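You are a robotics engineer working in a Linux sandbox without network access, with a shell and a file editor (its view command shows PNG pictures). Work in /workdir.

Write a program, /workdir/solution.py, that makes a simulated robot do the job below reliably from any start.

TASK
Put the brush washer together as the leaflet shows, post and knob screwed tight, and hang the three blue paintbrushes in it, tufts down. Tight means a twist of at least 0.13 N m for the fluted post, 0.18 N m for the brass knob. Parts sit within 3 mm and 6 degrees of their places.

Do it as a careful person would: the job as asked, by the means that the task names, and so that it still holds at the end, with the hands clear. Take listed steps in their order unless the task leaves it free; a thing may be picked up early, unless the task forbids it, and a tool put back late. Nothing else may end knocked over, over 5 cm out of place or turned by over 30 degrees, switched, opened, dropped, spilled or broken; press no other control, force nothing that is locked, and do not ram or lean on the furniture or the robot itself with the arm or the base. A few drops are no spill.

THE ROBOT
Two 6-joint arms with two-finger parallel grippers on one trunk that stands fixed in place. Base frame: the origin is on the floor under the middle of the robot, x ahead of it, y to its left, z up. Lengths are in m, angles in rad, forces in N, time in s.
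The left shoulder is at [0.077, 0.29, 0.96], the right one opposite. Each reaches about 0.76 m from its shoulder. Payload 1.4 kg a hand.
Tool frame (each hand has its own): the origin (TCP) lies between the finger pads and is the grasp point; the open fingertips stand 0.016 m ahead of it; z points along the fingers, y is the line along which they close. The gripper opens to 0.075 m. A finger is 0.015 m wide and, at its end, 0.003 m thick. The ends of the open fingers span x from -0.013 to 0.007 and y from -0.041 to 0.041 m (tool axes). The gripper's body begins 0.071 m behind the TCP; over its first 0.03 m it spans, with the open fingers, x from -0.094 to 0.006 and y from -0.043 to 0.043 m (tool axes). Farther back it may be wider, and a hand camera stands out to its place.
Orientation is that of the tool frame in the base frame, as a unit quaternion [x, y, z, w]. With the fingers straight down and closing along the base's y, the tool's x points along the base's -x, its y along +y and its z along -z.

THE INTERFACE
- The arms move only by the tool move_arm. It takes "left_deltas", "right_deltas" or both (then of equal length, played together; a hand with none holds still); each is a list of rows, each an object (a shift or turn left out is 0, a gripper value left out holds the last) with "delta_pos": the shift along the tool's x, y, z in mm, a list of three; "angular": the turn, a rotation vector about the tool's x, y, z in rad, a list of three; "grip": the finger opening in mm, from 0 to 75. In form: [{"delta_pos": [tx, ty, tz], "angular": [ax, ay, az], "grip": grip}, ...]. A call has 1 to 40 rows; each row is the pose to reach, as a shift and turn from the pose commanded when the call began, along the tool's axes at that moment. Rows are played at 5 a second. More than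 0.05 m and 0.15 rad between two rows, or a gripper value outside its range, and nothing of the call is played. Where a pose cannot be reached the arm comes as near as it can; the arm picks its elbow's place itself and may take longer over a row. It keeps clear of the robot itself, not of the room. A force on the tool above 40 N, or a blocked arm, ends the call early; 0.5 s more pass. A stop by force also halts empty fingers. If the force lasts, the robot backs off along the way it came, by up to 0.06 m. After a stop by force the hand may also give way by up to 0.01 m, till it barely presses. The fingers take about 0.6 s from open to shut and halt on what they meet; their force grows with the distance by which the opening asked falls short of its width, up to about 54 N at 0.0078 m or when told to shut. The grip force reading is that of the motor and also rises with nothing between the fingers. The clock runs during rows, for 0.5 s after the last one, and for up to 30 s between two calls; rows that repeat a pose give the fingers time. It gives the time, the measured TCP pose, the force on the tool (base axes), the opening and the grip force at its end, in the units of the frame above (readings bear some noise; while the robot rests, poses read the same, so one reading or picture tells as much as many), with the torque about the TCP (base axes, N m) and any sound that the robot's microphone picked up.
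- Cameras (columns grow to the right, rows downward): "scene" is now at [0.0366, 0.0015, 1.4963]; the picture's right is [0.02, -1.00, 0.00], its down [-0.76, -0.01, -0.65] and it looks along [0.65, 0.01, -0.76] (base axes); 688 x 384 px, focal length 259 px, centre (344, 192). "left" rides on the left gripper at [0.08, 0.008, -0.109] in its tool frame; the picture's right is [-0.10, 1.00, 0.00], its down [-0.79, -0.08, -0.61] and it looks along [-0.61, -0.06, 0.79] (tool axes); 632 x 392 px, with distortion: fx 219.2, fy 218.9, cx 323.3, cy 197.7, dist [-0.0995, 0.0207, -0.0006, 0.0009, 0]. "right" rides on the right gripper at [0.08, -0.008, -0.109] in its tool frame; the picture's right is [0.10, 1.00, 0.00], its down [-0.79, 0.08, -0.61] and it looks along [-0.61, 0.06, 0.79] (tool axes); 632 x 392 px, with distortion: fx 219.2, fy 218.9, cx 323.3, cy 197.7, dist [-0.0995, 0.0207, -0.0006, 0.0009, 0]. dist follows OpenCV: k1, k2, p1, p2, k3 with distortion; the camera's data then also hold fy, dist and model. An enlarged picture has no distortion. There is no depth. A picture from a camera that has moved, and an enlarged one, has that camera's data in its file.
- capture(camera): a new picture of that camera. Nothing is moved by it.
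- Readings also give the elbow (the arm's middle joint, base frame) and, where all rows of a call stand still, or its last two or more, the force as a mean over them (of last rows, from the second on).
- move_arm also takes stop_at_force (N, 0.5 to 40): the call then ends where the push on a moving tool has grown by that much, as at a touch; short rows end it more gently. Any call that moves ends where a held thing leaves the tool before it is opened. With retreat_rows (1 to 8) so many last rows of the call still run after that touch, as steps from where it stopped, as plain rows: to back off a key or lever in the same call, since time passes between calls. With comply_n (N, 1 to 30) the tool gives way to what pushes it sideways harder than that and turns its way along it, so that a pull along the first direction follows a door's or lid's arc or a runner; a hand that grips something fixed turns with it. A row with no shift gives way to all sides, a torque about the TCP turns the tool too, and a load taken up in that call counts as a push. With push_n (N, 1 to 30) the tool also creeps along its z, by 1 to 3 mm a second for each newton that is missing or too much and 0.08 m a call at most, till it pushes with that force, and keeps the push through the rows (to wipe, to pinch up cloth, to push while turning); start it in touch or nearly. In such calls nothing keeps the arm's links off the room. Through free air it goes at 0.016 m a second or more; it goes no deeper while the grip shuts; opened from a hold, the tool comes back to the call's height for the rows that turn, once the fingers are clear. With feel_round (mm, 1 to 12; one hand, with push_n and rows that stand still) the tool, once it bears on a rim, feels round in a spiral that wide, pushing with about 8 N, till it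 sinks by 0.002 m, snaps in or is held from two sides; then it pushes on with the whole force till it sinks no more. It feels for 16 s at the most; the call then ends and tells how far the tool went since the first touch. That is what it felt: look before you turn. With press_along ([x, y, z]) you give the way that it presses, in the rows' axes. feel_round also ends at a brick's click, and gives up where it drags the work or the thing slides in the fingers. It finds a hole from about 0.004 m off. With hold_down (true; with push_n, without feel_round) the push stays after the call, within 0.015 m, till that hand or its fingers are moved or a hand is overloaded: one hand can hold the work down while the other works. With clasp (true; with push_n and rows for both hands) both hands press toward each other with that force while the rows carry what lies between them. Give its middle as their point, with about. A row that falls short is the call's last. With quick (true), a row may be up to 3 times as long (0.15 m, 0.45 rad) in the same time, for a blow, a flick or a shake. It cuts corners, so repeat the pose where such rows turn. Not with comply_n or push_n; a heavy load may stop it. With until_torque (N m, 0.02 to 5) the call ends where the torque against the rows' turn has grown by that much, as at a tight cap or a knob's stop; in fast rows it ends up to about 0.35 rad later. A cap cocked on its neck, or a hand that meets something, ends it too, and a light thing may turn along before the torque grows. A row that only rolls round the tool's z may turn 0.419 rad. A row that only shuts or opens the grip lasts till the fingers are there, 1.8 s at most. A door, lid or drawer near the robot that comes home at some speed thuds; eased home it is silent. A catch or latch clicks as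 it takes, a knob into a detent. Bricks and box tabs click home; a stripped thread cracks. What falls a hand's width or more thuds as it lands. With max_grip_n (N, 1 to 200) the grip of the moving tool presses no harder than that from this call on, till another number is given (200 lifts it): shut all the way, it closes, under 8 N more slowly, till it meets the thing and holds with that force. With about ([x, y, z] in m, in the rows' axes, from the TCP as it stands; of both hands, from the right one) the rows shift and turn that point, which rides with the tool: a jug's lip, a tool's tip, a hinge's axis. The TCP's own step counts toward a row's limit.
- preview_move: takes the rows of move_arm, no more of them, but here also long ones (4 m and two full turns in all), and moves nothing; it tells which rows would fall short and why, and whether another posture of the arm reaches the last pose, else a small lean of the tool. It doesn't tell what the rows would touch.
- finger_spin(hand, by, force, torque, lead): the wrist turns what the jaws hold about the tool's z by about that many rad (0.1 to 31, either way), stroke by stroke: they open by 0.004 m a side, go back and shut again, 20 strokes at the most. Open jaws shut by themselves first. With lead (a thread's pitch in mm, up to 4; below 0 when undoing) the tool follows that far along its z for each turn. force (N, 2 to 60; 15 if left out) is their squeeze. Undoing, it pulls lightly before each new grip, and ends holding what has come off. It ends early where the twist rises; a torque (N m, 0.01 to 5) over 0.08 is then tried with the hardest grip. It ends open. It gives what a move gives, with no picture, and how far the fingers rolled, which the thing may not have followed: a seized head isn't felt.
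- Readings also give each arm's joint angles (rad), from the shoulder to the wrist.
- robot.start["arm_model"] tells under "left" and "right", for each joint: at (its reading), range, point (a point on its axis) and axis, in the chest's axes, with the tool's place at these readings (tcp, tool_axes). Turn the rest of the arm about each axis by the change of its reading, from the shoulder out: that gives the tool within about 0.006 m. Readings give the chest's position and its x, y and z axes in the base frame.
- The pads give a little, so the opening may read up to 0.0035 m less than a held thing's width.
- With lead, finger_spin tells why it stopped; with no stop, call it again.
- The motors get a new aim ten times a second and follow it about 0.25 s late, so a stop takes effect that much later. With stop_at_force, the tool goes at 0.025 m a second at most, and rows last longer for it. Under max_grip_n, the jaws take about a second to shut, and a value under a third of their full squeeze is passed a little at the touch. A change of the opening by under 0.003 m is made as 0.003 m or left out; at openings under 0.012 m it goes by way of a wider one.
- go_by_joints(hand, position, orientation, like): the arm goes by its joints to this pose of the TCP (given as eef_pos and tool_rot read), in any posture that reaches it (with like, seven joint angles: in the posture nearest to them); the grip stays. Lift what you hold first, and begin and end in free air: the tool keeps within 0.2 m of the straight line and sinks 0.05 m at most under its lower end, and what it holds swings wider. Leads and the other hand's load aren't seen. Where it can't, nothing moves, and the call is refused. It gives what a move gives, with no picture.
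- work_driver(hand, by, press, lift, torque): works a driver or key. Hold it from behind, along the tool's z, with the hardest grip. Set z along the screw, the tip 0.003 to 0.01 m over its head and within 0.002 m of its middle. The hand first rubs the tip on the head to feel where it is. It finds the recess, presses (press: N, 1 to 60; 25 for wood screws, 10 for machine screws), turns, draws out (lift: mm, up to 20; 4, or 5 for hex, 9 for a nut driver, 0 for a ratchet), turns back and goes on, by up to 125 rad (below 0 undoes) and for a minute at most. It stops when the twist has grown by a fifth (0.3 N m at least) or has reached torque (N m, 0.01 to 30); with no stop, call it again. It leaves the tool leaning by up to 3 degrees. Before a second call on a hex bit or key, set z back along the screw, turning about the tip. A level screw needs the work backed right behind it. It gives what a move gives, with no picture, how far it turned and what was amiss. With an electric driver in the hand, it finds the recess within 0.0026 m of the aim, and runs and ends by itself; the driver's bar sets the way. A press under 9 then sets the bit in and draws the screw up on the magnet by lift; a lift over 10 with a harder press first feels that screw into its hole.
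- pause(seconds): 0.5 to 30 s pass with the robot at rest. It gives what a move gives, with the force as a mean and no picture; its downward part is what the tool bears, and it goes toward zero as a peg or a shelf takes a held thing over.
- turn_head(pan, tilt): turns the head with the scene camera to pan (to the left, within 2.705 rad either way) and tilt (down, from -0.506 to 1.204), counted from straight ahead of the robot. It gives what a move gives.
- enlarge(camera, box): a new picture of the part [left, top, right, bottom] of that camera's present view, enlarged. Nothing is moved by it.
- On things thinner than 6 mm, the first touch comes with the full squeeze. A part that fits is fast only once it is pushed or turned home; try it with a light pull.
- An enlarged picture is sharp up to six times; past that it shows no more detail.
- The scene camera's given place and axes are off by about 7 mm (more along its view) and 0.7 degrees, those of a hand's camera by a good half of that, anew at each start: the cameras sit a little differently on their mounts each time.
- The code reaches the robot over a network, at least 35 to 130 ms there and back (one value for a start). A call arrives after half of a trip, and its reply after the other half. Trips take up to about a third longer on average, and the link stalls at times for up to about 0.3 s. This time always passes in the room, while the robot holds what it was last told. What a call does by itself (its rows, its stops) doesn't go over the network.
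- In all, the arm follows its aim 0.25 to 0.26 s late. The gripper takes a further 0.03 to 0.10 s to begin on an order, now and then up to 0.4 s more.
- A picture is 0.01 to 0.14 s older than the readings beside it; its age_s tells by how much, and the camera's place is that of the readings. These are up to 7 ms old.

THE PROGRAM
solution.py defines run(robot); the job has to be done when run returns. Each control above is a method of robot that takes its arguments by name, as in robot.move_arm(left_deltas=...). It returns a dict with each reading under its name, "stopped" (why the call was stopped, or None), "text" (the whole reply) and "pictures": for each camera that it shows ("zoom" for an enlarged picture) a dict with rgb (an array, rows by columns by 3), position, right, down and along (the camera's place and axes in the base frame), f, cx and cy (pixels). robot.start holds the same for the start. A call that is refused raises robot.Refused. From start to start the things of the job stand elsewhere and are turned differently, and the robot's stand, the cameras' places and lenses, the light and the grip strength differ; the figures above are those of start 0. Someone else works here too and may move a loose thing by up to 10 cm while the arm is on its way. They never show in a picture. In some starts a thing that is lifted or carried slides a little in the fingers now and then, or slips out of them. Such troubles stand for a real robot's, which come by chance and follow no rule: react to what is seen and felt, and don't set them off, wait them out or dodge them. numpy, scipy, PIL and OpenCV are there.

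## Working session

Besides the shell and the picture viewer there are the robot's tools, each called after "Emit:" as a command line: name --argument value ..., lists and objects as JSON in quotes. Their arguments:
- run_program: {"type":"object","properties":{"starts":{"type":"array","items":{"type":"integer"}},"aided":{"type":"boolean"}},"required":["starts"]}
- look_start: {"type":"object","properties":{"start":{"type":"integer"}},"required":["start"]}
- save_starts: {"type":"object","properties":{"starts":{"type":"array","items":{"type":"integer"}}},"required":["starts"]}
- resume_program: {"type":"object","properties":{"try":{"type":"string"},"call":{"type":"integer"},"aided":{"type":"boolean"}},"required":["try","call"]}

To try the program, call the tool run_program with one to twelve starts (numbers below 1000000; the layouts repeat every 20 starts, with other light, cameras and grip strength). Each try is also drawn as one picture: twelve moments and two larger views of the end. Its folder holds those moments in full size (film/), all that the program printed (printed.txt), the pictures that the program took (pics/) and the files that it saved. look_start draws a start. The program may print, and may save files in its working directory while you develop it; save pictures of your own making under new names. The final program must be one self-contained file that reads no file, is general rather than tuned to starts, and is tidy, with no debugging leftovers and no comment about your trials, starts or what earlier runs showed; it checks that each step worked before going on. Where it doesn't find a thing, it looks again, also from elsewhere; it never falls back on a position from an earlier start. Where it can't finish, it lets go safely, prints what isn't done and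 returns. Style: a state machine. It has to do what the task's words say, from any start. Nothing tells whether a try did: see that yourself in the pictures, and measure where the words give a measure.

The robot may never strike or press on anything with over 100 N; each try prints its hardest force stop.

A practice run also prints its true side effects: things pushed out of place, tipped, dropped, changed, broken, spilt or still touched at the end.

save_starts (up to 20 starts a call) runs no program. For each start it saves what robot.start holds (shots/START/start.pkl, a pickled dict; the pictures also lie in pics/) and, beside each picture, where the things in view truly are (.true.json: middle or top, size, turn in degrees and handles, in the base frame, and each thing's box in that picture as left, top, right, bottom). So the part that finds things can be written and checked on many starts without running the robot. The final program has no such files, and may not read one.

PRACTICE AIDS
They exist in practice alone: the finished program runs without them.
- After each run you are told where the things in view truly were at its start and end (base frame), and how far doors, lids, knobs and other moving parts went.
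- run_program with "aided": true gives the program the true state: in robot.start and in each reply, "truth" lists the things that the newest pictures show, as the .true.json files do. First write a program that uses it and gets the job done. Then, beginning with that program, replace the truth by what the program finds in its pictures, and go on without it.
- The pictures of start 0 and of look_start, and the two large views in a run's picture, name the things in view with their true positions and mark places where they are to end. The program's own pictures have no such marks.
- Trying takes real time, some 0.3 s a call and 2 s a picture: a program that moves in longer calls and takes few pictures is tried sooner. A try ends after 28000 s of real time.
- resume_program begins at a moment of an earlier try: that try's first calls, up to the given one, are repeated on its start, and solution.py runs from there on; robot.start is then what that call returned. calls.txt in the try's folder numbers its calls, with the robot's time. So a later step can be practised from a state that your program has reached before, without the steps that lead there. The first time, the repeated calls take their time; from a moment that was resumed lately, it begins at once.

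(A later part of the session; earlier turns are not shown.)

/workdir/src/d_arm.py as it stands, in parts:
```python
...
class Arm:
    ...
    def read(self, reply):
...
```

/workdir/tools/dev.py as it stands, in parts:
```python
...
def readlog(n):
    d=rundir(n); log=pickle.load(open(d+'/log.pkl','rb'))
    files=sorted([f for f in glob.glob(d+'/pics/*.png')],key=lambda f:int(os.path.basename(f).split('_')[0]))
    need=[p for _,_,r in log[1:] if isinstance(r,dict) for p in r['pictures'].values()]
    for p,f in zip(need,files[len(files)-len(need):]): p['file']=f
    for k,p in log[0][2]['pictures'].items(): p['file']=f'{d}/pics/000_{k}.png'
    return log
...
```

```bash
cd /workdir && cat src/d_arm.py src/e_bench.py
```

```text
# ---------------------------------------------------------------------------------------------
# An arm: its kinematics, what is learned about their errors, and its moves
# ---------------------------------------------------------------------------------------------

class Chain:
    """The nominal kinematics of the six joints; joints and poses may come in whole arrays."""

    def __init__(self, model, chest):
        real = norm(np.array(model["axis"])) > 0.5
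        self.zero, self.limits = np.array(model["at"])[real], np.array(model["range"])[real].T
        self.points = carry(chest, model["point"])[real]
        self.axes = unit(np.array(model["axis"])[real] @ chest[:3, :3].T)
        self.tool = chest @ pose(model["tcp"], rot(rotvec(np.array(model["tool_axes"]).T)))
        self.wrist = self.points[5] + self.axes[5] * ((self.points[4] - self.points[5]) @ self.axes[5])
        self.upper, self.fore = np.diff(self.points[1:4], axis=0)
        self.bend = angle_about(self.axes[1], self.upper, self.fore)
        self.limits[0, 2] = self.zero[2] - self.bend + LEAST_BEND

    def links(self, joints):
        """How each link has moved from the posture of the model."""
        turns = np.moveaxis(joints - self.zero, -1, 0)
        return list(itertools.accumulate(map(hinge, self.axes, turns, self.points), np.matmul))

    def forward(self, joints):
        return self.links(joints)[-1] @ self.tool

    def solve(self, goals):
        """The joints for tool poses; they lie beyond their limits where a pose is out of reach."""
        swing_axis, pitch_axis, _, _, yaw_axis, roll_axis = self.axes
        foot, wrist = self.points[0], np.r_[self.wrist, 1]
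        motion = goals @ inverse(self.tool)
        swing = angle_about(swing_axis, self.wrist - foot, (motion @ wrist)[..., :3] - foot)
        motion = hinge(swing_axis, -swing, foot) @ motion
        pitch = angle_about(pitch_axis, roll_axis, motion[..., :3, :3] @ roll_axis)
        reach = (motion @ wrist + hinge(pitch_axis, pitch) @ np.r_[self.points[3] - self.wrist, 0])[..., :3]
        reach -= self.points[1]
        motion = hinge(pitch_axis, -pitch) @ motion
        yaw = angle_about(yaw_axis, roll_axis, motion[..., :3, :3] @ roll_axis)
        roll = angle_about(roll_axis, yaw_axis, (hinge(yaw_axis, -yaw) @ motion)[..., :3, :3] @ yaw_axis)
        upper, fore = norm(self.upper), norm(self.fore)
        elbow = np.arccos(((norm(reach) ** 2 - upper ** 2 - fore ** 2) / (2 * upper * fore)).clip(-1, 1)) - self.bend
        shoulder = angle_about(pitch_axis, self.upper + hinge(pitch_axis, elbow)[..., :3, :3] @ self.fore, reach)
        return self.zero + np.stack([swing, shoulder, elbow, pitch - shoulder - elbow, yaw, roll], -1)

    def room(self, joints):
        """How far the joints are from the nearest of their limits."""
        return np.minimum(joints - self.limits[0], self.limits[1] - joints).min(-1)

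    def lines(self, joints):
        """A point on each joint's axis, and the axes."""
        links = np.stack(self.links(joints), -3)
        points = (links[..., :3, :3] @ self.points[..., None])[..., 0] + links[..., :3, 3]
        return points, (links[..., :3, :3] @ self.axes[..., None])[..., 0]

    def loads(self, joints):
        """A rough figure for the torque that the arm's weight puts on each joint."""
        points, axes = self.lines(joints)
        weights = np.triu(np.tile([0, 6, 11, 9, 3.5, 7], (6, 1)))
        levers = weights @ points - weights.sum(1)[:, None] * points
        return (axes * np.cross(Z, levers)).sum(-1)


class Arm:
    """One arm. `tool` is the best guess of where the tool truly is, `reading` where the motors say.

    The two differ by `errors`, which a Kalman filter learns from the hand's pictures: joint offsets,
    sag under weight, a twist of the base, a lasting twist of the tool and one that fades with travel.
    """

    FADING = spread(1.0, 0.2)
    PRIOR = block_diag(np.diag(np.array([1, 1, 1, 3, 3, 3]) * DEG) ** 2,
                       np.diag(np.array([0.1, 0.1, 0.15, 0.7, 0.7, 0.1]) * DEG) ** 2,
                       spread(9, 0.7), spread(2, 0.5), FADING)

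    def __init__(self, robot, side):
        start = robot.start
        self.robot, self.side, self.outward = robot, side, 1 if side == "left" else -1
        self.chain = Chain(start["arm_model"][side], pose(start["chest position"], np.array(start["chest axes"]).T))
        self.errors, self.doubt = np.zeros(30), self.PRIOR.copy()
        self.tool = Body(np.eye(4), PALM)
        self.fingers = [Body(np.eye(4), FINGERS[sign], self.tool) for sign in (-1, 1)]
        self.read(start)
        self.command, self.learned_at = self.reading, self.joints
        self.camera = Body(inverse(self.reading) @ camera_pose(start["pictures"][side]), parent=self.tool, name=side)
        self.parked = self.chain.solve(pose([0.23, 0.435 * self.outward, 1.0]) @ hinge(Z, 0.7 * self.outward) @ DOWN)

    def read(self, reply):
        position, turn, self.force, self.moment, self.opening = (
            np.array(reply[f"{self.side}_{name}"])
            for name in ("eef_pos", "tool_rot", "contact_force", "moment", "opening"))
        self.reading = pose(position, Rotation.from_quat(turn).as_matrix())
        self.joints = self.chain.solve(self.reading)
        self.tool.local = self.true_pose(self.joints)
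        for sign, finger in zip((-1, 1), self.fingers):
            finger.local = pose(sign * self.opening / 2 * Y)

    def _terms(self, errors):
        offsets, sag, base, lasting, fading = errors.reshape(5, 6)
        return offsets, sag, twisted(MIDDLE, base) @ inverse(MIDDLE), twisted(np.eye(4), lasting + fading)

    def true_pose(self, joints, change=0.0):
        offsets, sag, base, tool = self._terms(self.errors + change)
        return base @ self.chain.forward(joints + offsets + sag * self.chain.loads(joints)) @ tool

    def joints_for(self, goals):
        offsets, sag, base, tool = self._terms(self.errors)
        joints = self.chain.solve(inverse(base) @ goals @ inverse(tool)) - offsets
        return joints - sag * self.chain.loads(joints - sag * self.chain.loads(joints))

    def _sensitivity(self):
        here = self.true_pose(self.joints)
        return np.array([twist_to(self.true_pose(self.joints, step), here) for step in 1e-5 * np.eye(30)]).T / 1e-5

    def forecast(self):
        """Brings the filter up to the present posture and returns the covariance of the tool's pose."""
        keep = np.r_[np.ones(24), np.full(6, np.exp(-norm(self.joints - self.learned_at) / 0.4))]
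        self.errors, self.doubt = keep * self.errors, np.outer(keep, keep) * self.doubt
        self.doubt[24:, 24:] += (1.15 - keep[-1] ** 2) * self.FADING
        self.learned_at, self.tool.local = self.joints, self.true_pose(self.joints)
        slopes = self._sensitivity()
        return slopes @ self.doubt @ slopes.T

    def learn(self, covariance):
        """Takes over the pose to which a fit has moved the tool, with the covariance that it left."""
        slopes = self._sensitivity()
        before = slopes @ self.doubt @ slopes.T
        gain = self.doubt @ slopes.T @ np.linalg.inv(before)
        for _ in range(3):
            self.errors += gain @ twist_to(self.tool.local, self.true_pose(self.joints))
        self.doubt -= gain @ (before - covariance) @ gain.T

    def balls(self, joints, opening):
        """Centres and radii of balls that cover the hand and the arm, for one or many postures."""
        fingers = [FINGER_BALLS * [1, sign, 1, 1] + [0, sign * opening / 2, 0, 0] for sign in (-1, 1)]
        hand = np.vstack([*fingers, HAND_BALLS * [1, self.outward, 1, 1]])
        links, points = self.chain.links(joints), self.chain.points
        limbs = [carry_each(links[k], np.linspace(points[k + 1], points[k], count, endpoint=False))
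                 for k, count in ((1, 4), (2, 6), (3, 1))]
        centres = np.concatenate([carry_each(self.true_pose(joints), hand[:, :3]), *limbs], -2)
        return centres, np.r_[hand[:, 3], np.full(11, 0.048)]

    @property
    def lag(self):
        """How far the command lies ahead of the tool; the soft joints push in proportion."""
        return twist_to(self.command, self.reading)

    def play(self, commands, opening=None, **options):
        """Sends poses in the motors' terms as rows."""
        grip = {} if opening is None else {"grip": float(opening / MM)}
        for first in range(0, len(commands), 40):
            batch = commands[first:first + 40]
            rows = [{"delta_pos": (step[:3, 3] / MM).tolist(), "angular": rotvec(step[:3, :3]).tolist(), **grip}
                    for step in inverse(self.command) @ batch]
            reply = self.robot.move_arm(**{f"{self.side}_deltas": rows}, **options)
            self.read(reply)
            if reply["stopped"]:
                self.command = self.reading
                if "until_torque" in options:
                    return False
                raise Trouble(f"the {self.side} arm was stopped: {reply['stopped']}")
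            self.command = batch[-1]
        return True

    def follow(self, route):
        """Goes through a list of postures, gathering and losing speed gently."""
        postures = np.concatenate([np.linspace(a, b, 30) for a, b in zip([self.joints, *route], route)])
        poses = self.chain.forward(postures)
        steps = np.array([twist_to(b, a) for a, b in zip(poses, poses[1:])])
        rows = np.r_[0, np.cumsum(np.maximum(norm(steps[:, :3]) / 0.026, norm(steps[:, 3:]) / 0.085))]
        times = rows[-1] * np.sin(np.linspace(0, np.pi / 2, int(rows[-1]) + 4)[1:]) ** 2
        self.play(self.chain.forward(np.array([np.interp(times, rows, joint) for joint in postures.T]).T))
        if norm(self.lag * LEVER) > 8 * MM:
            self.command = self.reading

    def aim(self, goal, press=0.0):
        """The command that has the tool truly at a pose, its pads pressing down with some force."""
        joints = self.joints_for(goal)
        if self.chain.room(joints) < -0.03:
            raise Trouble(f"the {self.side} arm cannot reach")
        points, axes = self.chain.lines(joints)
        levers = np.cross(axes, carry(self.chain.forward(joints), PAD) - points)[:, 2]
        return self.chain.forward(joints - press * levers / JOINT_STIFFNESS)

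    def steer(self, command, step=6 * MM):
        count = int(norm(twist_to(command, self.command) * LEVER) / step) + 1
        self.play([*between(self.command, command, count), command])

    def glide(self, goal, step=6 * MM, press=0.0):
        """Goes straight to a true pose."""
        self.steer(self.aim(goal, press), step)

    def nudge(self, twist, point=np.zeros(3), step=2 * MM):
        """Moves the command on by a true twist about a point of the tool, keeping its corrections."""
        here = self.tool.world
        there = twisted(here @ pose(point), twist) @ pose(-point)
        self.steer(self.aim(there) @ inverse(self.aim(here)) @ self.command, step)

    def shift(self, offset):
        self.nudge(np.r_[offset, 0, 0, 0], step=6 * MM)

    def settle(self, goal):
        """Nudges the tool until its pads are where a true pose has them."""
        for _ in range(6):
            miss = twist_to(goal @ pose(PAD), self.tool.world @ pose(PAD))
            if norm(miss * [1, 1, 0.6, 0.04, 0.04, 0.02]) < MM or norm(self.lag * LEVER) > 10 * MM:
                break
            self.nudge(0.8 * miss.clip(-0.01, 0.01), PAD)

    def grip(self, opening, force=200):
        self.play([self.command] * 2, opening, max_grip_n=force)


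def between(start, end, count):
    twist = twist_to(end, start)
    return [twisted(start, twist * (k + 1) / count) for k in range(count)]

# ---------------------------------------------------------------------------------------------
# The bench: what is known about the things, and the looks that keep it up to date
# ---------------------------------------------------------------------------------------------

class Part(Body):
    def __init__(self, kind):
        super().__init__(np.eye(4), kind.shape, name=kind.name)
        self.kind = kind


class Bench:
    def __init__(self, robot):
        self.robot = robot
        self.arms = [Arm(robot, side) for side in ("left", "right")]
        self.board, self.pot = Body(np.eye(4), BOARD, name="board"), Body(np.eye(4), POT, name="pot")
        self.parts = [Part(kind) for kind in KINDS]
        self.trunk = Body(np.eye(4), TRUNK)
        self.table = Body(np.eye(4), TABLE, self.board)
        self.fixtures = [self.trunk, self.table, *(Body(np.eye(4), shape, self.board) for shape in (LEAFLET_ZONE, WALLS))]
        self.known, self.rests = [], []
        self.head = None

    def other(self, arm):
        return self.arms[arm is self.arms[0]]

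    @property
    def stack(self):
        """The pot and what is mounted on it."""
        return [body for body in self.known if body.rides_on(self.pot)]

    def seats(self, part):
        """The free places at which a part belongs, the farthest from the brushes' arm first."""
        brushes = np.mean([body.position for body in self.parts if body.shape is BRUSH], 0)
        shoulder = min((arm.chain.points[0] for arm in self.arms), key=lambda point: norm(point - brushes))
        facing = rot(Z * angle_about(Z, X, shoulder - self.pot.position))
        spots = [self.pot.position]
        if part.shape is BRUSH:
            disc = next(body for body in self.parts if body.shape is DISC)
            hung = [body.position for body in self.stack if body.shape is BRUSH and body is not part]
            spots = [hole for hole in carry(disc.world, np.c_[HOLES, np.zeros(3)] * MM)
                     if all(norm((hole - tip)[:2]) > 25 * MM for tip in hung)]
        return [pose([*spot[:2], self.pot.position[2] + part.kind.seat], facing)
                for spot in sorted(spots, key=lambda spot: -norm(spot - shoulder))]

    @property
    def blockers(self):
        return [*self.known, self.trunk, *(body for arm in self.arms for body in (arm.tool, *arm.fingers))]

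    def capture(self, camera):
        return View(self.robot.capture(camera=camera.name)["pictures"][camera.name], camera)

    def enlarge(self, view, points):
        """A close view of some points, from the camera of a wide view."""
        pixels = view.project(points).clip(0, view.size)
        half = np.clip(0.55 * np.ptp(pixels, axis=0) + 6, view.size / 12, view.size / 2)
        middle = np.clip((pixels.min(0) + pixels.max(0)) / 2, half, view.size - half)
        corners = [int(round(value)) for value in (*(middle - half), *(middle + half))]
        return View(self.robot.enlarge(camera=view.camera.name, box=corners)["pictures"]["zoom"], view.camera)

    def calibrate_camera(self, arm):
        """Finds how the hand's camera sits on its mount from the outlines of the fingers."""
        wide = self.capture(arm.camera)
        Fit([wide], arm.fingers, {arm.camera: spread(5, 0.3)}, arm.fingers)
        points = np.vstack([outline(wide, finger, [])[0] for finger in arm.fingers])
        Fit([wide, self.enlarge(wide, points)], arm.fingers, {arm.camera: spread(2, 0.3)}, arm.fingers)

    def fit(self, views, loose):
        """Fits the hands that took the views, and the loose things, to the views."""
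        arms = [arm for arm in self.arms if any(view.camera is arm.camera for view in views)]
        fingers = [finger for arm in arms for finger in arm.fingers if len(arms) > 1]
        bodies = [body for body in self.known if body.parent in (None, self.pot) or body in loose]
        fit = Fit(views, bodies + fingers, {**{arm.tool: arm.forecast() for arm in arms}, **loose}, self.blockers)
        for arm in arms:
            if sum(fit.seen[body] * (fit.support[body] - 0.4) for body in bodies) > 5:
                arm.learn(fit.covariance[arm.tool])
            arm.tool.local = arm.true_pose(arm.joints)
        return fit

    def glance(self, arm):
        """Takes a wide view from a hand and learns from it where that hand is."""
        wide = self.capture(arm.camera)
        self.fit([wide], {})
        return wide

    def choose_pose(self, views, body, starts, covariance):
        """Fits a body from several poses and keeps the best; the first has the benefit of doubt."""
        results = []
        for start in starts:
            body.local = start
            fit = Fit(views, [body], {body: covariance}, self.blockers, rounds=(1, 0.3, 0))
            results.append((fit.merit[body] + (0 if results else 2), body.local))
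        dbg('   choose', body.name, np.array([r[0] for r in results]).round(0))
        body.local = max(results, key=lambda result: result[0])[1]

    def look(self, wides, focus, loose):
        """Measures loose things in some wide views and in close views of some points."""
        return self.fit(wides + [self.enlarge(wide, focus) for wide in wides], loose)
```

```bash
cd /workdir && cat src/f_plan.py src/g_job.py
```

```text
# ---------------------------------------------------------------------------------------------
# Planning: routes, grasps and places to look from
# ---------------------------------------------------------------------------------------------

SPINS = hinge(Z, np.arange(36) * 10 * DEG)


def hold_pose(kind, lean):
    """The tool's pose in the frame of a part that it holds by the waist, leaning from its axis."""
    height = kind.waist + (2.5 + 8 * abs(np.cos(lean)) + 7.3 * abs(np.sin(lean))) * MM
    return pose(height * Z) @ hinge(Y, -lean) @ DOWN @ pose(-PAD)


def welcome(part):
    """How welcome each of the spins is on a seat: the disc's holes should lie as the seat has them."""
    return 1 - (0.45 if part.shape is DISC else 0) * (1 - np.cos(np.arange(36) * 30 * DEG))


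class Planner:
    def __init__(self, bench):
        self.bench = bench
        self.random = np.random.default_rng(0)

    def clearance(self, arm, joints, opening, ignore=(), only=None):
        """The least distance of an arm, and of what it holds, from everything else."""
        centres, radii = arm.balls(joints, opening)
        bodies = [body for body in self.bench.known + self.bench.fixtures + self.bench.rests if body not in ignore]
        for held in (body for body in bodies if body.parent is arm.tool):
            centres = np.concatenate([centres, carry_each(arm.true_pose(joints) @ held.local, held.shape.skin)], -2)
            radii = np.r_[radii, np.zeros(len(held.shape.skin))]
        gaps = [body.shape.distance(carry(inverse(body.world), centres))
                for body in only or bodies if body.parent is not arm.tool]
        if not only:
            other = self.bench.other(arm)
            others, sizes = other.balls(other.joints, other.opening)
            big = sizes > 6 * MM
            tip = np.vstack([others[big], other.tool.position]), np.r_[sizes[big], other.opening / 2 + 0.015]
            gaps.append((cdist(centres.reshape(-1, 3), tip[0]) - tip[1] - 0.01).min(1).reshape(centres.shape[:-1]))
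        return (np.min(gaps, 0) - radii).min(-1)

    def ease(self, arm, goals, opening, close=(), ignore=()):
        """How easy each pose is for the arm: 1 is comfortable, 0 or less impossible.

        The hand may come right up to the bodies in `close`, and should keep well off the others.
        """
        joints = arm.joints_for(goals)
        ease = np.minimum((arm.chain.room(joints) - 0.04) / 0.25, 1)
        fits = ease > 0
        if fits.any():
            gap = self.clearance(arm, joints[fits], opening, [*close, *ignore]) / (15 * MM)
            if close:
                gap = np.minimum(gap, self.clearance(arm, joints[fits], opening, ignore, close) / (2 * MM))
            ease[fits] = np.minimum(ease[fits], gap)
        return ease * (1 - 0.02 * norm(joints[..., 4:] - [np.pi / 2, 0]))

    def route(self, arm, goal):
        """Postures through which the arm gets to a goal posture without touching anything."""
        ends = np.array([arm.joints, goal])
        poses = arm.true_pose(ends)
        gaps = self.clearance(arm, ends, arm.opening) - 2 * MM
        low, high = arm.chain.limits + [[0.05], [-0.05]]

        def lifted(rise):
            lifts = [pose((poses[:, 2, 3].max() + rise - end[2, 3]) * Z) for end in poses]
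            return list(arm.joints_for(lifts @ poses).clip(low, high))

        def detour():
            first, last = lifted(self.random.uniform(0, 0.1))
            via = (first + last) / 2 + self.random.normal([0, -0.3, 0, 0, 0, 0], 0.4)
            return [first, via.clip(low, high), last][self.random.integers(2):3 - self.random.integers(2)]

        ways = itertools.chain([[]], map(lifted, (0, 0.03, 0.06, 0.1, 0.15)), (detour() for _ in range(150)))
        for way in ways:
            path = np.concatenate([np.linspace(a, b, 2 + int(norm(b - a) / 0.03))
                                   for a, b in zip([arm.joints, *way], [*way, goal])])
            away = norm(arm.true_pose(path)[:, None, :3, 3] - poses[:, :3, 3])
            if (self.clearance(arm, path, arm.opening) > (gaps + 0.15 * away).min(1).clip(None, 12 * MM)).all():
                return [*way, goal]
        raise Trouble(f"the {arm.side} arm has no clear way")

    def taking(self, arm, part, holds):
        """How easy it is to take a part with each of some holds."""
        takes, opening = part.world @ holds, part.kind.width + 16 * MM
        ease = np.minimum(self.ease(arm, takes, opening, [part, self.bench.board, self.bench.table, *self.bench.rests]),
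                          self.ease(arm, pose(35 * MM * Z) @ takes, opening, [part]))
        return np.where(np.abs(takes[..., 2, 1]) < 0.09, ease, -1)

    def setting(self, arm, part, seat, holds):
        """How easy it is to set a part on a seat with each of some holds, spun about its axis."""
        bench, kind = self.bench, part.kind
        sets, rise = seat @ holds, pose((kind.entry - kind.seat + 12 * MM) * Z)
        close = [Body(seat, part.shape), *bench.stack, bench.board]
        ease = np.minimum(self.ease(arm, sets, kind.width + 10 * MM, close, [part]),
                          self.ease(arm, rise @ sets, kind.width, ignore=[part]))
        return np.min([np.roll(ease, shift, 0) for shift in range(7 if kind.torque else 1)], 0)

    def grasp(self, arm, part, seat):
        """The easiest hold for taking a part to a seat, and how easy it is."""
        leans = np.arange(-110, 111, 5) * DEG
        holds = SPINS[:, None] @ np.array([hold_pose(part.kind, lean) for lean in leans])
        setting = self.setting(arm, part, seat, holds)
        setting = np.max([share * np.roll(setting, -k, 0) for k, share in enumerate(welcome(part))], 0)
        ease = np.minimum(self.taking(arm, part, holds), setting) * (1 - 0.3 * np.abs(leans - 20 * DEG))
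        return ease.max(), holds.reshape(-1, 4, 4)[ease.argmax()]

    def goal(self, arm, part, seat):
        """The seat, spun about its axis to suit the arm that holds a part, and how easy it then is."""
        ease = self.setting(arm, part, seat, SPINS @ inverse(part.local)) * welcome(part)
        return ease.max(), seat @ SPINS[ease.argmax()]

    def stroke(self, arm, part, holds, starts):
        """The longest clockwise run of tool poses round a mounted part, begun within some steps of a hold."""
        poses = part.world @ hinge(Z, -np.arange(72) * 10 * DEG)[:, None] @ holds
        free = self.ease(arm, poses[:36], part.kind.width + 12 * MM, self.bench.stack) > 0.25
        runs = [poses[first:first + np.argmin(np.roll(free[:, k], -first)), k]
                for k in range(len(holds)) for first in range(starts)]
        return max(runs, key=len)

    def lookout(self, arm, spot, rival):
        """A posture from which a hand's camera sees a spot across the view of a rival camera."""
        eyes = []
        for far, rise, aside in itertools.product((0.24, 0.3, 0.36), (0.2, 0.4, 0.6), (-0.6, -0.3, 0, 0.3, 0.6)):
            eye = pose([-far * np.cos(rise), 0, far * np.sin(rise)]) @ hinge(Z, aside) @ hinge(Y, rise - 0.25)
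            eyes.append(pose(spot) @ SPINS @ eye @ pose(axes=np.array([Y, Z, X]).T))
        eyes = np.concatenate(eyes)
        goals = eyes @ inverse(arm.camera.local)
        offsets = eyes[:, :3, 3] - spot
        across = np.abs(np.sin(angle_about(Z, rival - spot, offsets)))
        merit = self.ease(arm, goals, arm.opening) * (0.1 + across) * (1.2 - norm(offsets) - 1.5 * offsets[:, 2])
        return arm.joints_for(goals[merit.argmax()]) if merit.max() > 0 else arm.parked



# ---------------------------------------------------------------------------------------------
# The job, as a state machine: each state does one step, checks it and names the next state
# ---------------------------------------------------------------------------------------------

STATES = "survey choose plan approach grasp lift bring align lower screw tighten release verify recover".split()
ON_BOARD = spread((2, 2, 0.05), 0.05)
IN_HAND = spread((1, 0.7, 1), (0.7, 1.5, 0.7))
PECKS = MM * np.vstack([np.zeros((2, 2)), around(1.3, 5), around(2.4, 7)])


class Job:
    def __init__(self, robot):
        self.bench = Bench(robot)
        self.planner = Planner(self.bench)
        self.setbacks = 0
        self.done, self.part, self.arm = [], None, None
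        self.hold, self.goal, self.pecks, self.strokes = None, None, 0, 0

    def run(self, state):
        while state:
            try:
                state = state()
            except Trouble as trouble:
                self.setbacks += 1
                state = self.recover if self.setbacks < 3 and ('left the tool' in str(trouble) or 'not in the hand' in str(trouble)) else None

    def recover(self):
        self.part.put(self.part.world)
        self.bench.known.remove(self.part)
        self.arm.grip(0.04)
        for arm in self.bench.arms:
            self.travel(arm, arm.parked)
        self.bench.known.append(self.part)
        self.bench.refind(self.part, self.bench.capture(self.bench.head))
        dbg('LIES', T(self.part.name))
        return self.plan

    def travel(self, arm, joints):
        if norm(joints - arm.joints) > 0.03:
            arm.follow(self.planner.route(arm, joints))

    @property
    def helper(self):
        return self.bench.other(self.arm)

    @property
    def seat(self):
        """The free place that is nearest to the chosen goal."""
        return min(self.bench.seats(self.part), key=lambda seat: norm(seat[:3, 3] - self.goal[:3, 3]))[:3, 3]

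    @property
    def height(self):
        return self.part.position[2] - self.bench.pot.position[2]

    def tool_for(self, height, aside=(0, 0)):
        """The tool's pose that has the held part upright over its seat, with its foot at a height."""
        return pose(self.seat + [*aside, height - self.part.kind.seat], self.goal[:3, :3]) @ inverse(self.part.local)

    def check_hold(self, arms):
        """Measures how the part lies in the fingers now, and where the pot is."""
        bench, arm, part = self.bench, self.arm, self.part
        wides = [bench.glance(each) for each in arms]
        if arm.opening < 2 * MM:
            raise Trouble(f"the {part.name} is not in the hand")
        slides = [part.local @ pose(step * 7 * MM * Z) for step in (0, 1, -1, 2, -2, -3, -4)]
        bench.choose_pose(wides, part, slides, spread((3, 0.7, 3), (1, 5, 1)))
        focus = np.vstack([part.skin, part.position - 25 * MM * Z])
        fit = bench.look(wides, focus, {part: IN_HAND, bench.pot: ON_BOARD})
        dbg('held', arm.opening, tw(twist_to(part.local, inverse(self.hold))))
        if fit.support[part] < 0.3:
            raise Trouble(f"the {part.name} cannot be made out in the hand")

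    def survey(self):
        bench = self.bench
        for arm in bench.arms:
            arm.follow([arm.parked])
        bench.robot.turn_head(pan=0.0, tilt=1.1)
        bench.map()
        for arm in bench.arms:
            for y, yaw, lean in ((0.3, -40, 15), (0.2, -90, 25), (0.15, 10, 5)):
                frame = pose([0.35, y * arm.outward, 0.95]) @ hinge(Z, yaw * DEG * arm.outward) @ hinge(Y, -lean * DEG)
                self.travel(arm, arm.joints_for(frame @ DOWN))
                if y == 0.3:
                    bench.calibrate_camera(arm)
                bench.glance(arm)
            self.travel(arm, arm.parked)
        return self.choose

    def choose(self):
        self.part = next((part for part in self.bench.parts if part not in self.done), None)
        return self.plan if self.part else None

    def plan(self):
        bench, part = self.bench, self.part
        for arm in bench.arms:
            self.travel(arm, arm.parked)
        plans = [(*self.planner.grasp(arm, part, bench.seats(part)[0]), arm) for arm in bench.arms]
        ease, self.hold, self.arm = max(plans, key=lambda plan: plan[0])
        dbg('plan', self.arm.side, ease, 'lean', np.arccos(-self.hold[2, 2]) / DEG)
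        if ease <= 0:
            raise Trouble(f"the {part.name} cannot be taken as it lies")
        return self.approach

    def still_there(self):
        bench, arm, part = self.bench, self.arm, self.part
        before = part.world
        wide = bench.glance(arm)
        bench.refind(part, wide)
        bench.look([wide], part.skin, {part: spread((2, 2, 0.3), (0.3, 0.3, 3))})
        return norm(twist_to(part.world, before) * LEVER) < 15 * MM

    def approach(self):
        arm, part = self.arm, self.part
        arm.grip(part.kind.width + 16 * MM)
        take = part.world @ self.hold
        self.travel(arm, arm.joints_for(shifted(take, (part.skin[:, 2].max() - take[2, 3] + 40 * MM) * Z)))
        return self.grasp if self.still_there() else self.plan

    def grasp(self):
        arm, part = self.arm, self.part
        hover = arm.tool.world
        arm.glide(shifted(part.world @ self.hold, 6 * MM * Z))
        if not self.still_there():
            arm.glide(hover)
            return self.plan
        arm.glide(part.world @ self.hold, step=2 * MM)
        arm.settle(part.world @ self.hold)
        arm.grip(0, part.kind.squeeze)
        dbg('gripped', arm.opening, arm.force, tw(twist_to(part.world @ self.hold, arm.tool.world)))
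        if abs(arm.opening + MM - part.kind.width) > 4 * MM:
            raise Trouble(f"the fingers have missed the {part.name}")
        part.put(arm.tool.world @ inverse(self.hold), arm.tool)
        return self.lift

    def lift(self):
        self.arm.shift(25 * MM * Z)
        self.check_hold([self.arm])
        return self.bring

    def bring(self):
        bench, arm, part = self.bench, self.arm, self.part
        ease, self.goal = self.planner.goal(arm, part, bench.seats(part)[0])
        dbg('goal', ease)
        self.travel(arm, arm.joints_for(self.tool_for(part.kind.entry + 15 * MM)))
        self.travel(self.helper, self.planner.lookout(self.helper, part.position, arm.camera.position))
        self.check_hold(bench.arms)
        self.pecks = 0
        return self.align

    def align(self):
        height = min(self.height + 6 * MM, self.part.kind.entry + 5 * MM)
        self.arm.glide(self.tool_for(max(self.height, height + 4 * MM)), step=3 * MM)
        self.arm.glide(self.tool_for(height), step=2 * MM)
        self.check_hold(self.bench.arms)
        return self.lower

    def lower(self):
        arm, part, kind = self.arm, self.part, self.part.kind
        for _ in range(50):
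            before = self.height
            miss = twist_to(self.tool_for(before, PECKS[self.pecks]) @ part.local, part.world)
            centred = norm(miss[:2]) < 0.7 * MM
            if before > kind.entry - 2 * MM:
                gain, drop = 0.7, 1.5 * MM if centred else 0.3 * MM
            else:
                gain, drop = 0 if centred else 0.4, 4 * MM
            arm.nudge(gain * miss - drop * np.r_[Z, 0, 0, 0], part.local[:3, 3])
            dbg('down', (part.position - self.seat) / MM, slant(part.world) / DEG, arm.force, tw(arm.lag))
            if self.height < kind.seat - 2 * MM or norm(arm.lag[:3]) > (7 if before - self.height < drop / 3 else 14) * MM:
                break
        self.check_hold(self.bench.arms)
        dbg('lowered', (part.position - self.seat) / MM, slant(part.world) / DEG)
        if self.height < (kind.entry - 3 * MM if kind.torque else kind.seat + 3 * MM):
            self.strokes = 0
            return self.screw if kind.torque else self.release
        self.pecks += 1
        if self.pecks == len(PECKS):
            raise Trouble(f"the {part.name} does not go in")
        return self.align

    def let_go(self):
        arm = self.arm
        arm.steer(arm.reading)
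        arm.grip(self.part.kind.width + 12 * MM)

    def withdraw(self):
        self.arm.shift(-45 * MM * self.arm.tool.world[:3, 2])

    def mount(self):
        part = self.part
        axes = rot(turn_between(part.world[:3, 2], Z)) @ part.world[:3, :3]
        part.put(pose([*self.seat[:2], max(part.position[2], self.seat[2])], axes), self.bench.pot)

    def regrip(self):
        """Takes the mounted part anew at the start of the longest stroke; returns that stroke."""
        bench, part = self.bench, self.part
        holds = np.array([hold_pose(part.kind, lean * DEG) for lean in (0, 10, 20, 30)])
        if self.strokes == 1:
            self.withdraw()
            self.travel(self.arm, self.arm.parked)
            self.arm = max((self.arm, self.helper), key=lambda arm: min(14, len(self.planner.stroke(arm, part, holds, 36))))
            self.sweep = inverse(part.world) @ self.planner.stroke(self.arm, part, holds, 36)[1:-1]
            dbg('sweep', self.arm.side, len(self.sweep), np.arccos(-self.sweep[0][2, 2]) / DEG)
            self.arm.grip(part.kind.width + 12 * MM)
            self.travel(self.arm, self.arm.joints_for(shifted(part.world @ self.sweep[0], (part.shape.height - part.kind.waist + 15 * MM) * Z)))
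            bench.look([bench.glance(self.arm)], part.skin, {bench.pot: ON_BOARD})
            self.arm.glide(shifted(part.world @ self.sweep[0], 3 * MM * Z))
        else:
            postures = self.arm.joints_for(part.world @ self.sweep)
            self.arm.follow(postures[norm(postures - self.arm.joints).argmin()::-1])
        arm = self.arm
        bench.look([bench.glance(arm)], part.skin, {part: spread((0.2, 0.2, 1), 0.5), bench.pot: ON_BOARD})
        arm.settle(part.world @ self.sweep[0])
        return part.world @ self.sweep

    def screw(self):
        part = self.part
        if self.strokes == 0:
            self.mount()
            self.travel(self.helper, self.helper.parked)
            poses = self.planner.stroke(self.arm, part, [inverse(part.world) @ self.arm.tool.world], 1)
        else:
            poses = self.regrip()
            self.arm.grip(0, 35)
        arm, press = self.arm, 6 if self.strokes else 3
        self.strokes += 1
        arm.glide(poses[0], press=press)
        commands = [arm.aim(frame, press) for frame in poses]
        free = arm.play([step for a, b in zip(commands, commands[1:]) for step in between(a, b, 2)], until_torque=0.1)
        dbg('stroke', self.strokes, self.height / MM, free, arm.moment, arm.force, T('pot'), T(part.name))
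        self.let_go()
        if self.strokes > 35:
            raise Trouble('no end')
        return self.screw if free else self.tighten

    def tighten(self):
        part = self.part
        start = self.regrip()[0]
        arm = self.arm
        arm.grip(0)
        torques, target = [], 1.6 * part.kind.torque + 0.03
        for angle in np.arange(0, 45, 1.5) * DEG:
            arm.glide(swung(start, part.position, -angle * Z), 3 * MM, 22)
            torques.append(arm.moment[2])
            if np.mean(torques[-2:]) > target:
                break
        dbg('tighten', self.height / MM, np.array(torques), arm.force, T('pot'), T(part.name))
        arm.glide(swung(start, part.position, -angle * Z), 3 * MM)
        if np.mean(torques[-2:]) > target:
            return self.release
        self.let_go()
        return self.screw

    def release(self):
        self.mount()
        self.let_go()
        self.withdraw()
        return self.verify

    def verify(self):
        bench, part = self.bench, self.part
        fit = bench.look([bench.glance(self.arm)], part.skin, {part: spread((0.5, 0.5, 2), 2), bench.pot: ON_BOARD})
        if part.shape is KNOB:
            disc = bench.parts[2]
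            bench.choose_pose(fit.views, disc, disc.local @ SPINS[:12], spread(0.3, (0.3, 0.3, 5)))
        dbg('seated', (part.position - self.seat) / MM, slant(part.world) / DEG, T('pot'), T(part.name))
        self.done.append(part)
        return self.choose


def run(robot):
    job = Job(robot)
    job.run(job.survey)
```

```bash
cd /workdir && cat src/y_stub.py src/z_dev.py src/x4.py tools/build.sh tools/dev.py tools/see.py tools/edit.py tools/brief.sh tools/calls.py tools/plan0.py; ls runs; du -sh runs; df -h . | tail -1
```

```text
def _map(s):
    r = s.robot.capture(camera='scene'); T = r['truth']; p = r['pictures']['scene']
    s.head = Body(camera_pose(p), name='scene'); wide = View(p, s.head)
    get = lambda n: [t for t in T if n in t['name'].split()]
    c = get('post')[0]['centre']; s.pot.local = pose([c[0] + 0.08, c[1] - 0.31, 0.742]); s.board.local = shifted(s.pot.local, [-0.03, 0, 0])
    for part in s.parts[:4]:
        t = get(part.name)[0]; part.local = pose([*t['centre'][:2], 0.742], rot(Z * (t['yaw'] + 30) * DEG))
    for part, y in zip(s.parts[4:], (-0.17, -0.245, -0.32)):
        part.local = pose(s.pot.position + [-0.096, y, 0.0163], rot(Y * 90 * DEG))
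        s.rests += [Body(pose(part.position + [d, 0, -0.0163]), REST) for d in (0.04, 0.128)]
    s.known = [s.board, s.pot, *s.parts]
    Fit([wide], s.known, {s.head: spread(10, 0.8)}, s.blockers)
    for x in (-1, 1):
        for y in (-1, 1): s.enlarge(wide, carry(s.board.world, np.array(box((-20 * x, 190 * x), (-20 * y, 450 * y), [0])) * MM))
Bench.map = _map
def _refind(s, part, view):
    ts = [t for t in DEV['truth'] if t['name'].endswith(part.name)]
    if part.shape is BRUSH or not ts: return
    if norm(part.position[:2] - ts[0]['centre'][:2]) > 0.01:
        dbg('MOVED', ts); part.local = pose([*ts[0]['centre'][:2], 0.742], rot(Z * (ts[0]['yaw'] + 30) * DEG))
Bench.refind = _refind


# ---- development harness ----
import pickle, os, sys, time, traceback, io
np.set_printoptions(precision=2, suppress=True, linewidth=200)
DEV = dict(calls=0, log=[], truth={}, views=[], out=None, t=0.0)
def dbg(*a):
    DEV['out'].write(f"[{DEV['calls']} {DEV['t']:.0f}s] " + ' '.join(str(round(x, 3)) if isinstance(x, float) else str(x) for x in a) + '\n'); DEV['out'].flush()
def tw(t): return np.round(np.r_[t[:3] / MM, t[3:] / DEG], 1)
def T(n): return [(*t['centre'], t['yaw'], t['tilt']) for t in DEV['truth'] if t['name'].endswith(n)]
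class Spy:
    def __init__(s, robot): s.robot = robot; s.start = robot.start; s.Refused = robot.Refused; s.note('start', {}, robot.start)
    def note(s, name, kw, r):
        DEV['t'] = r.get('time', DEV['t'])
        if r.get('truth'): DEV['truth'] = r['truth']
        r = dict(r); r['pictures'] = {k: {a: b for a, b in p.items() if a != 'rgb'} for k, p in r.get('pictures', {}).items()}
        DEV['log'].append((name, kw, r))
    def __getattr__(s, name):
        def call(**kw):
            DEV['calls'] += 1
            try: r = getattr(s.robot, name)(**kw)
            except s.Refused as e:
                dbg('REFUSED', name, e); DEV['log'].append((name, kw, str(e))); raise
            s.note(name, kw, r)
            if r.get('stopped'): dbg('STOP', r['stopped'])
            extra = {k: v for k, v in r.items() if not k.startswith(('left_', 'right_', 'chest', 'head')) and 'joints allow' not in k and 'of its own' not in k and k not in ('stopped', 'text', 'time', 'pictures', 'truth', 'taken')}
            if extra and name != 'preview_move': dbg('EXTRA', name, extra)
            return r
        return call
_fit = Fit.__init__
def _fit_spy(s, views, bodies, loose, blockers, *a, **k):
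    before = {f: f.local for f in loose}; t = time.time()
    _fit(s, views, bodies, loose, blockers, *a, **k); t = time.time() - t
    if OPT.get('fits', 1): dbg('   fit', [v.number for v in views], ' '.join(f"{f.name or 'tool'}{tw(twist_to(f.local, before[f]))}" for f in loose), ' '.join(f"{b.name[:3]}:{s.support[b]:.2f}/{s.seen[b]}" for b in bodies if s.seen[b]), f'{t:.1f}s')
    for v in views: v.state = (v.camera.world, [(b.shape, b.world, b in bodies) for b in dict.fromkeys([*bodies, *blockers])])
Fit.__init__ = _fit_spy
_view = View.__init__
class Stub: pass
def _view_spy(s, picture, camera):
    _view(s, picture, camera); s.number = DEV['calls']; s.stub = Stub(); s.stub.__dict__.update(number=s.number, pic={k: v for k, v in picture.items() if k != 'rgb'}, state=(camera.world, []))
    DEV['views'].append(s.stub)
View.__init__ = _view_spy
View.state = property(lambda s: s.stub.state, lambda s, v: setattr(s.stub, 'state', v))
def _named():
    d = {k: v for k, v in globals().items() if isinstance(v, (Lathed, Faceted)) or (isinstance(v, type) and v.__module__ == Body.__module__)}
    d.update({f'F{k}': v for k, v in FINGERS.items()}); d.update({f'K{k.name}': k for k in KINDS}); return d
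def save(obj, path):
    ids = {id(v): k for k, v in _named().items()}
    class P(pickle.Pickler):
        def persistent_id(s, o): return 'robot' if isinstance(o, Spy) else 'none' if isinstance(o, View) else ids.get(id(o))
    with open(path, 'wb') as f: P(f).dump(obj)
def load(path, robot=None):
    d = _named(); d['robot'] = robot; d['none'] = None
    class U(pickle.Unpickler):
        def persistent_load(s, k): return d[k]
    return U(open(path, 'rb')).load()
def _wrap(name):
    f = getattr(Job, name)
    def g(s):
        dbg('STATE', name, s.part.name if s.part else ''); save(s, f"st/{DEV['calls']:04d}_{name}.pkl")
        if OPT.get('until') == (name, s.part.name if s.part else ''): raise SystemExit
        try: return f(s)
        except Trouble as e: dbg('TROUBLE', name, e); raise
    g.__name__ = name; setattr(Job, name, g)
for _n in STATES: _wrap(_n)
_run = run
def run(robot):
    os.makedirs('st', exist_ok=True); DEV['out'] = open('dbg.txt', 'w'); spy = Spy(robot)
    try:
        if OPT.get('resume'):
            job = load(OPT['resume'], spy)
            for arm in job.bench.arms:
                if arm.side + '_eef_pos' in robot.start: arm.read(robot.start)
            if OPT.get('script'): OPT['script'](job)
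            else: job.run(getattr(job, OPT['resume'].split('/')[-1][5:-4]))
        else: _run(spy)
    except SystemExit: pass
    except Exception: dbg(traceback.format_exc()[-700:]); print(traceback.format_exc()[-80:])
    finally:
        pickle.dump(DEV['log'], open('log.pkl', 'wb')); save(DEV['views'], 'views.pkl')
def _survey(job):
    bench = job.bench; OPT['fits'] = 0
    for arm in bench.arms: arm.follow([arm.parked])
    bench.robot.turn_head(pan=0.0, tilt=1.1); bench.map()
Job.survey = _survey
#!/bin/bash
# build.sh 'OPT dict' [extra files]   |   build.sh final
cd /workdir
CORE=$(ls src/[a-h]_*.py src/b2_parts.py | sed 's/b2_/b~/' | LC_ALL=C sort | sed 's/b~/b2_/')
if [ "$1" = final ]; then cat $CORE > solution.py; else
O="$1"; shift; { cat $CORE; echo; echo "OPT = dict($O)"; cat src/z_dev.py "$@"; } > solution.py; fi
python3 -m py_compile solution.py
import sys, os, glob, json
sys.dont_write_bytecode=True
OPT={}
_core=sorted(glob.glob('/workdir/src/[a-h]_*.py')+['/workdir/src/b2_parts.py'],key=lambda f:f.replace('b2_','b~'))
for _f in _core+['/workdir/src/z_dev.py']: exec(compile(open(_f).read(),_f,'exec'))
DEV['out']=sys.stdout
def rundir(n):
    a,_,b=str(n).partition('.'); return glob.glob(f'/workdir/runs/{int(a):03d}_start{b or "*"}')[0]
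def grid(ims,cols):
    h=max(i.shape[0] for i in ims); w=max(i.shape[1] for i in ims); M=np.zeros((h*((len(ims)+cols-1)//cols),w*cols,3),np.uint8)
    for k,i in enumerate(ims): r,c=divmod(k,cols); M[r*h:r*h+i.shape[0],c*w:c*w+i.shape[1]]=i
    return M
def readlog(n):
    d=rundir(n); log=pickle.load(open(d+'/log.pkl','rb'))
    files=sorted([f for f in glob.glob(d+'/pics/*.png')],key=lambda f:int(os.path.basename(f).split('_')[0]))
    need=[p for _,_,r in log[1:] if isinstance(r,dict) for p in r['pictures'].values()]
    for p,f in zip(need,files[len(files)-len(need):]): p['file']=f
    for k,p in log[0][2]['pictures'].items(): p['file']=f'{d}/pics/000_{k}.png'
    return log
def withrgb(p): return dict(p,rgb=cv2.imread(p['file'])[...,::-1])
def draw(v,bodies,blockers,sc=1,flip=False,text='',gamma=1):
    im=cv2.resize(np.ascontiguousarray((255*(v.rgb[...,::-1]/255)**gamma).astype(np.uint8)),None,fx=sc,fy=sc,interpolation=cv2.INTER_CUBIC if sc>1 else cv2.INTER_AREA)
    for k,b in enumerate(bodies):
        for u in (outline(v,b,blockers)[1]+0.5)*sc-0.5:
            cv2.circle(im,(int(round(u[0]*4)),int(round(u[1]*4))),3,[(0,0,255),(0,255,0),(255,0,255),(0,255,255)][k%4],-1,cv2.LINE_AA,2)
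    if flip: im=np.ascontiguousarray(im[::-1,::-1])
    cv2.putText(im,text,(3,14),0,0.5,(0,255,255),1)
    return im
class Replay:
    class Refused(Exception): pass
    def __init__(s,n,at=0):
        s.log=readlog(n); s.at=at; s.start=s.full(s.log[0][2])
    def full(s,r): return dict(r,pictures={k:withrgb(p) for k,p in r['pictures'].items() if os.path.exists(p['file'])})
    def __getattr__(s,name):
        def call(**kw):
            s.at+=1
            if s.at>=len(s.log) or s.log[s.at][0]!=name: print('DIVERGED',s.at,name); raise SystemExit
            r=s.log[s.at][2]
            if isinstance(r,str): raise s.Refused(r)
            return s.full(r)
        return call
# see.py run [-r] [-cN] [-sSIZE] numbers...   (-r: raw)
exec(open('/workdir/tools/dev.py').read())
n=sys.argv[1]; log=readlog(n); stubs={s.number:s for s in load(rundir(n)+'/views.pkl')}; ims=[]; cols=3; size=520; raw=False
for a in sys.argv[2:]:
    if a=='-r': raw=not raw; continue
    if a.startswith('-c'): cols=int(a[2:]); continue
    if a.startswith('-s'): size=int(a[2:]); continue
    lo,hi=(a.split(':')*2)[:2]
    for k in sorted(stubs):
        if not int(lo)<=k<=int(hi): continue
        s=stubs[k]; p=withrgb(list(log[k][2]['pictures'].values())[0]); v=View(p,Body(s.state[0])); B=[(Body(w,sh),f) for sh,w,f in s.state[1]]; cam=log[k][1]['camera']
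        ims.append(draw(v,[b for b,f in B if f and not raw],[b for b,f in B],min(size/v.size[0],size*0.7/v.size[1]),cam!='scene',f'{k} {cam}',0.8))
cv2.imwrite('/workdir/v/a.png',grid(ims,min(cols,len(ims))))
def sub(path, a, b):
    path = '/workdir/src/' + path
    s = open(path).read(); assert s.count(a) == 1, (path, a, s.count(a)); open(path, 'w').write(s.replace(a, b))
def span(path, a, b, new):
    path = '/workdir/src/' + path
    s = open(path).read(); i = s.index(a); j = s.index(b, i + 1) if b else len(s); open(path, 'w').write(s[:i] + new + s[j:])
#!/bin/bash
for d in /workdir/runs/$1*; do echo $d; grep -v '   fit' $d/dbg.txt | grep -v 'STATE\|choose\| down\| held \| goal\|gripped\|stroke .* True' | cut -c1-${3:-200} | head -${2:-50}; done
exec(open('/workdir/tools/dev.py').read())
log=pickle.load(open(rundir(sys.argv[1])+'/log.pkl','rb'))
for k in range(int(sys.argv[2]),min(len(log),int(sys.argv[3])+1)):
    n,kw,r=log[k]
    if n!='move_arm': print(k,n,kw); continue
    s='left' if 'left_deltas' in kw else 'right'; rows=kw[s+'_deltas']
    print(k,s[0],len(rows),np.round(rows[-1]['delta_pos'],1),np.round(np.array(rows[-1]['angular'])/DEG,1),rows[-1].get('grip',''),{a:b for a,b in kw.items() if 'deltas' not in a},'->',np.array(r[s+'_eef_pos'])*1000,np.array(r[s+'_joint angles'])[[0,1,3,4,5,6]],r[s+'_contact_force'],r[s+'_moment'],r[s+'_opening'],r[s+'_grip_force'],r['stopped'] or '')
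    if len(sys.argv)>4: print([l for l in r['text'].split('\n') if not l.startswith(('left_','right_','chest','head','time'))])
exec(open('/workdir/tools/dev.py').read())
POTS={0:(.52,-.045),1:(.47,-.095),13:(.47,-.095),2:(.42,.005),18:(.42,.005),3:(.47,.055),4:(.37,.005),5:(.37,-.045),17:(.37,-.045),6:(.37,.055),7:(.37,.105),11:(.37,.105),8:(.37,-.095),9:(.47,.105),19:(.47,.105),10:(.47,-.045),12:(.42,.055),14:(.52,.005),15:(.52,-.095),16:(.42,.105)}
def fake(n):
    class R: start=pickle.load(open(f'/workdir/shots/{n}/start.pkl','rb')); Refused=Exception
    s=Bench(R); T=[t for c in ('scene','left','right') for t in json.load(open(f'/workdir/shots/{n}/pics/000_{c}.true.json'))['things']]
    s.pot.local=pose([*POTS[n],0.742]); s.board.local=shifted(s.pot.local,[-0.03,0,0])
    for part in s.parts[:4]:
        t=[t for t in T if part.name in t['name'].split()]
        part.local=pose([*t[0]['centre'][:2],0.742]) if t else pose(s.pot.position+[-0.08,0.31,0]) if part.name=='post' else pose(s.pot.position+[0.1,0.15,0])
    for part,y in zip(s.parts[4:],(-0.17,-0.245,-0.32)):
        part.local=pose(s.pot.position+[-0.096,y,0.0163],rot(Y*90*DEG))
        s.rests+=[Body(pose(part.position+[d,0,-0.0163]),REST) for d in (0.04,0.128)]
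    s.known=[s.board,s.pot,*s.parts]
    for a in s.arms: a.joints=a.parked; a.tool.local=a.true_pose(a.joints)
    return s,Planner(s)
lean=lambda h: round(np.arctan2(-h[2,0],-h[2,2])/DEG)
if __name__=='__main__' and len(sys.argv)>1:
  for n in map(int,sys.argv[1:]):
    b,p=fake(n); out=[]; t=time.time()
    for part in b.parts[:4]:
        seat=b.seats(part)[0]; r=[p.grasp(a,part,seat) for a in b.arms]
        out.append(f'{part.name} '+'/'.join(f'{max(e,-1):.2f}@{lean(h)}' for e,h in r)); part.put(seat,b.pot)
        if part.kind.torque: out.append(str([len(p.stroke(a,part,np.array([hold_pose(part.kind,l*DEG) for l in (0,10,20,30)]),36)) for a in b.arms]))
    print(n,' | '.join(out),f'{time.time()-t:.1f}s'); out=[]
    keep=[x.world for x in b.parts[4:]]; a=b.arms[1]
    d=a.chain.points[0]-b.pot.position; toward=np.arctan2(d[1],d[0])
    for yaw in (0,30,60,90):
        b.parts[2].local=pose(b.parts[2].local[:3,3],rot(Z*(toward+yaw*DEG))); o=[]
        for x,k in zip(b.parts[4:],keep): x.put(k)
        for part in b.parts[4:]:
            seat=max(b.seats(part),key=lambda s:norm(s[:3,3]-a.chain.points[0])); e,h=p.grasp(a,part,seat); o.append(f'{max(e,-1):.2f}@{lean(h)}'); part.put(seat,b.pot)
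        out.append(f'{yaw}: '+' '.join(o))
    print('    ',' | '.join(out),f'{time.time()-t:.1f}s')
002_start0
003_start7
004_start2
005_start4
006_start12
007_start12
008_start12
009_start12
010_start3
011_start3
012_start3
013_start14
013_start5
013_start8
014_start15
014_start8
015_start15
015_start8
016_start104
016_start107
016_start109
016_start111
016_start114
016_start116
482M	runs
/dev/vda        252G  1.9G   80G   3% /
```

View /workdir/start0/pics/000_scene.png

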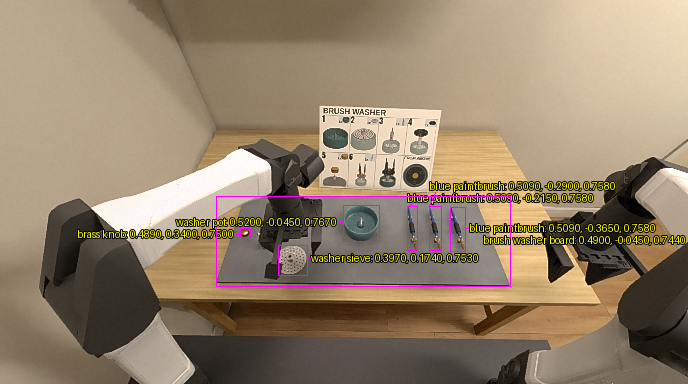

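```bash
cd /workdir && python3 tools/see.py 16.104 -r -c2 -s700 4:8 && python3 - <<'E'
exec(open('/workdir/tools/dev.py').read())
log=readlog('16.104')
for k in range(4,9):
    p=list(log[k][2]['pictures'].values())[0]; print(k,log[k][1],{a:b for a,b in p.items() if a in('f','cx','cy')},cv2.imread(p['file']).shape)
for t in log[4][2]['truth']: print(t)
E
```

```text
4 {'camera': 'scene'} {'f': 275.3, 'cx': 344.0, 'cy': 192.0} (384, 688, 3)
5 {'camera': 'scene', 'box': [320, 193, 535, 287]} {'f': 881.0, 'cx': 76.8, 'cy': 38.4} (384, 688, 3)
6 {'camera': 'scene', 'box': [152, 193, 366, 287]} {'f': 885.1, 'cx': 617.3, 'cy': 37.7} (384, 688, 3)
7 {'camera': 'scene', 'box': [322, 145, 516, 225]} {'f': 976.4, 'cx': 78.0, 'cy': 216.8} (384, 688, 3)
8 {'camera': 'scene', 'box': [171, 145, 364, 225]} {'f': 981.4, 'cx': 616.7, 'cy': 217.0} (384, 688, 3)
{'name': 'washer sieve', 'centre': [0.31, 0.147, 0.753], 'size': [0.094, 0.094, 0.023], 'yaw': -144.0, 'tilt': 0, 'foot_top_z': [0.742, 0.765]}
{'name': 'brush holder disc', 'centre': [0.445, 0.205, 0.752], 'size': [0.089, 0.089, 0.021], 'yaw': 168.0, 'tilt': 0, 'foot_top_z': [0.742, 0.763]}
{'name': 'blue paintbrush', 'centre': [0.359, -0.165, 0.758], 'size': [0.016, 0.016, 0.171], 'yaw': -90.0, 'tilt': 90, 'foot_top_z': [0.75, 0.766]}
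{'name': 'blue paintbrush', 'centre': [0.359, -0.24, 0.758], 'size': [0.016, 0.016, 0.171], 'yaw': -90.0, 'tilt': 90, 'foot_top_z': [0.75, 0.766]}
{'name': 'blue paintbrush', 'centre': [0.359, -0.315, 0.758], 'size': [0.016, 0.016, 0.171], 'yaw': -90.0, 'tilt': 90, 'foot_top_z': [0.75, 0.766]}
{'name': 'fluted post', 'centre': [0.29, 0.315, 0.787], 'size': [0.02, 0.02, 0.091], 'yaw': -90.0, 'tilt': 0, 'foot_top_z': [0.742, 0.833]}
{'name': 'brass knob', 'centre': [0.215, 0.343, 0.75], 'size': [0.028, 0.028, 0.016], 'yaw': 67.0, 'tilt': 0, 'foot_top_z': [0.742, 0.758]}
```

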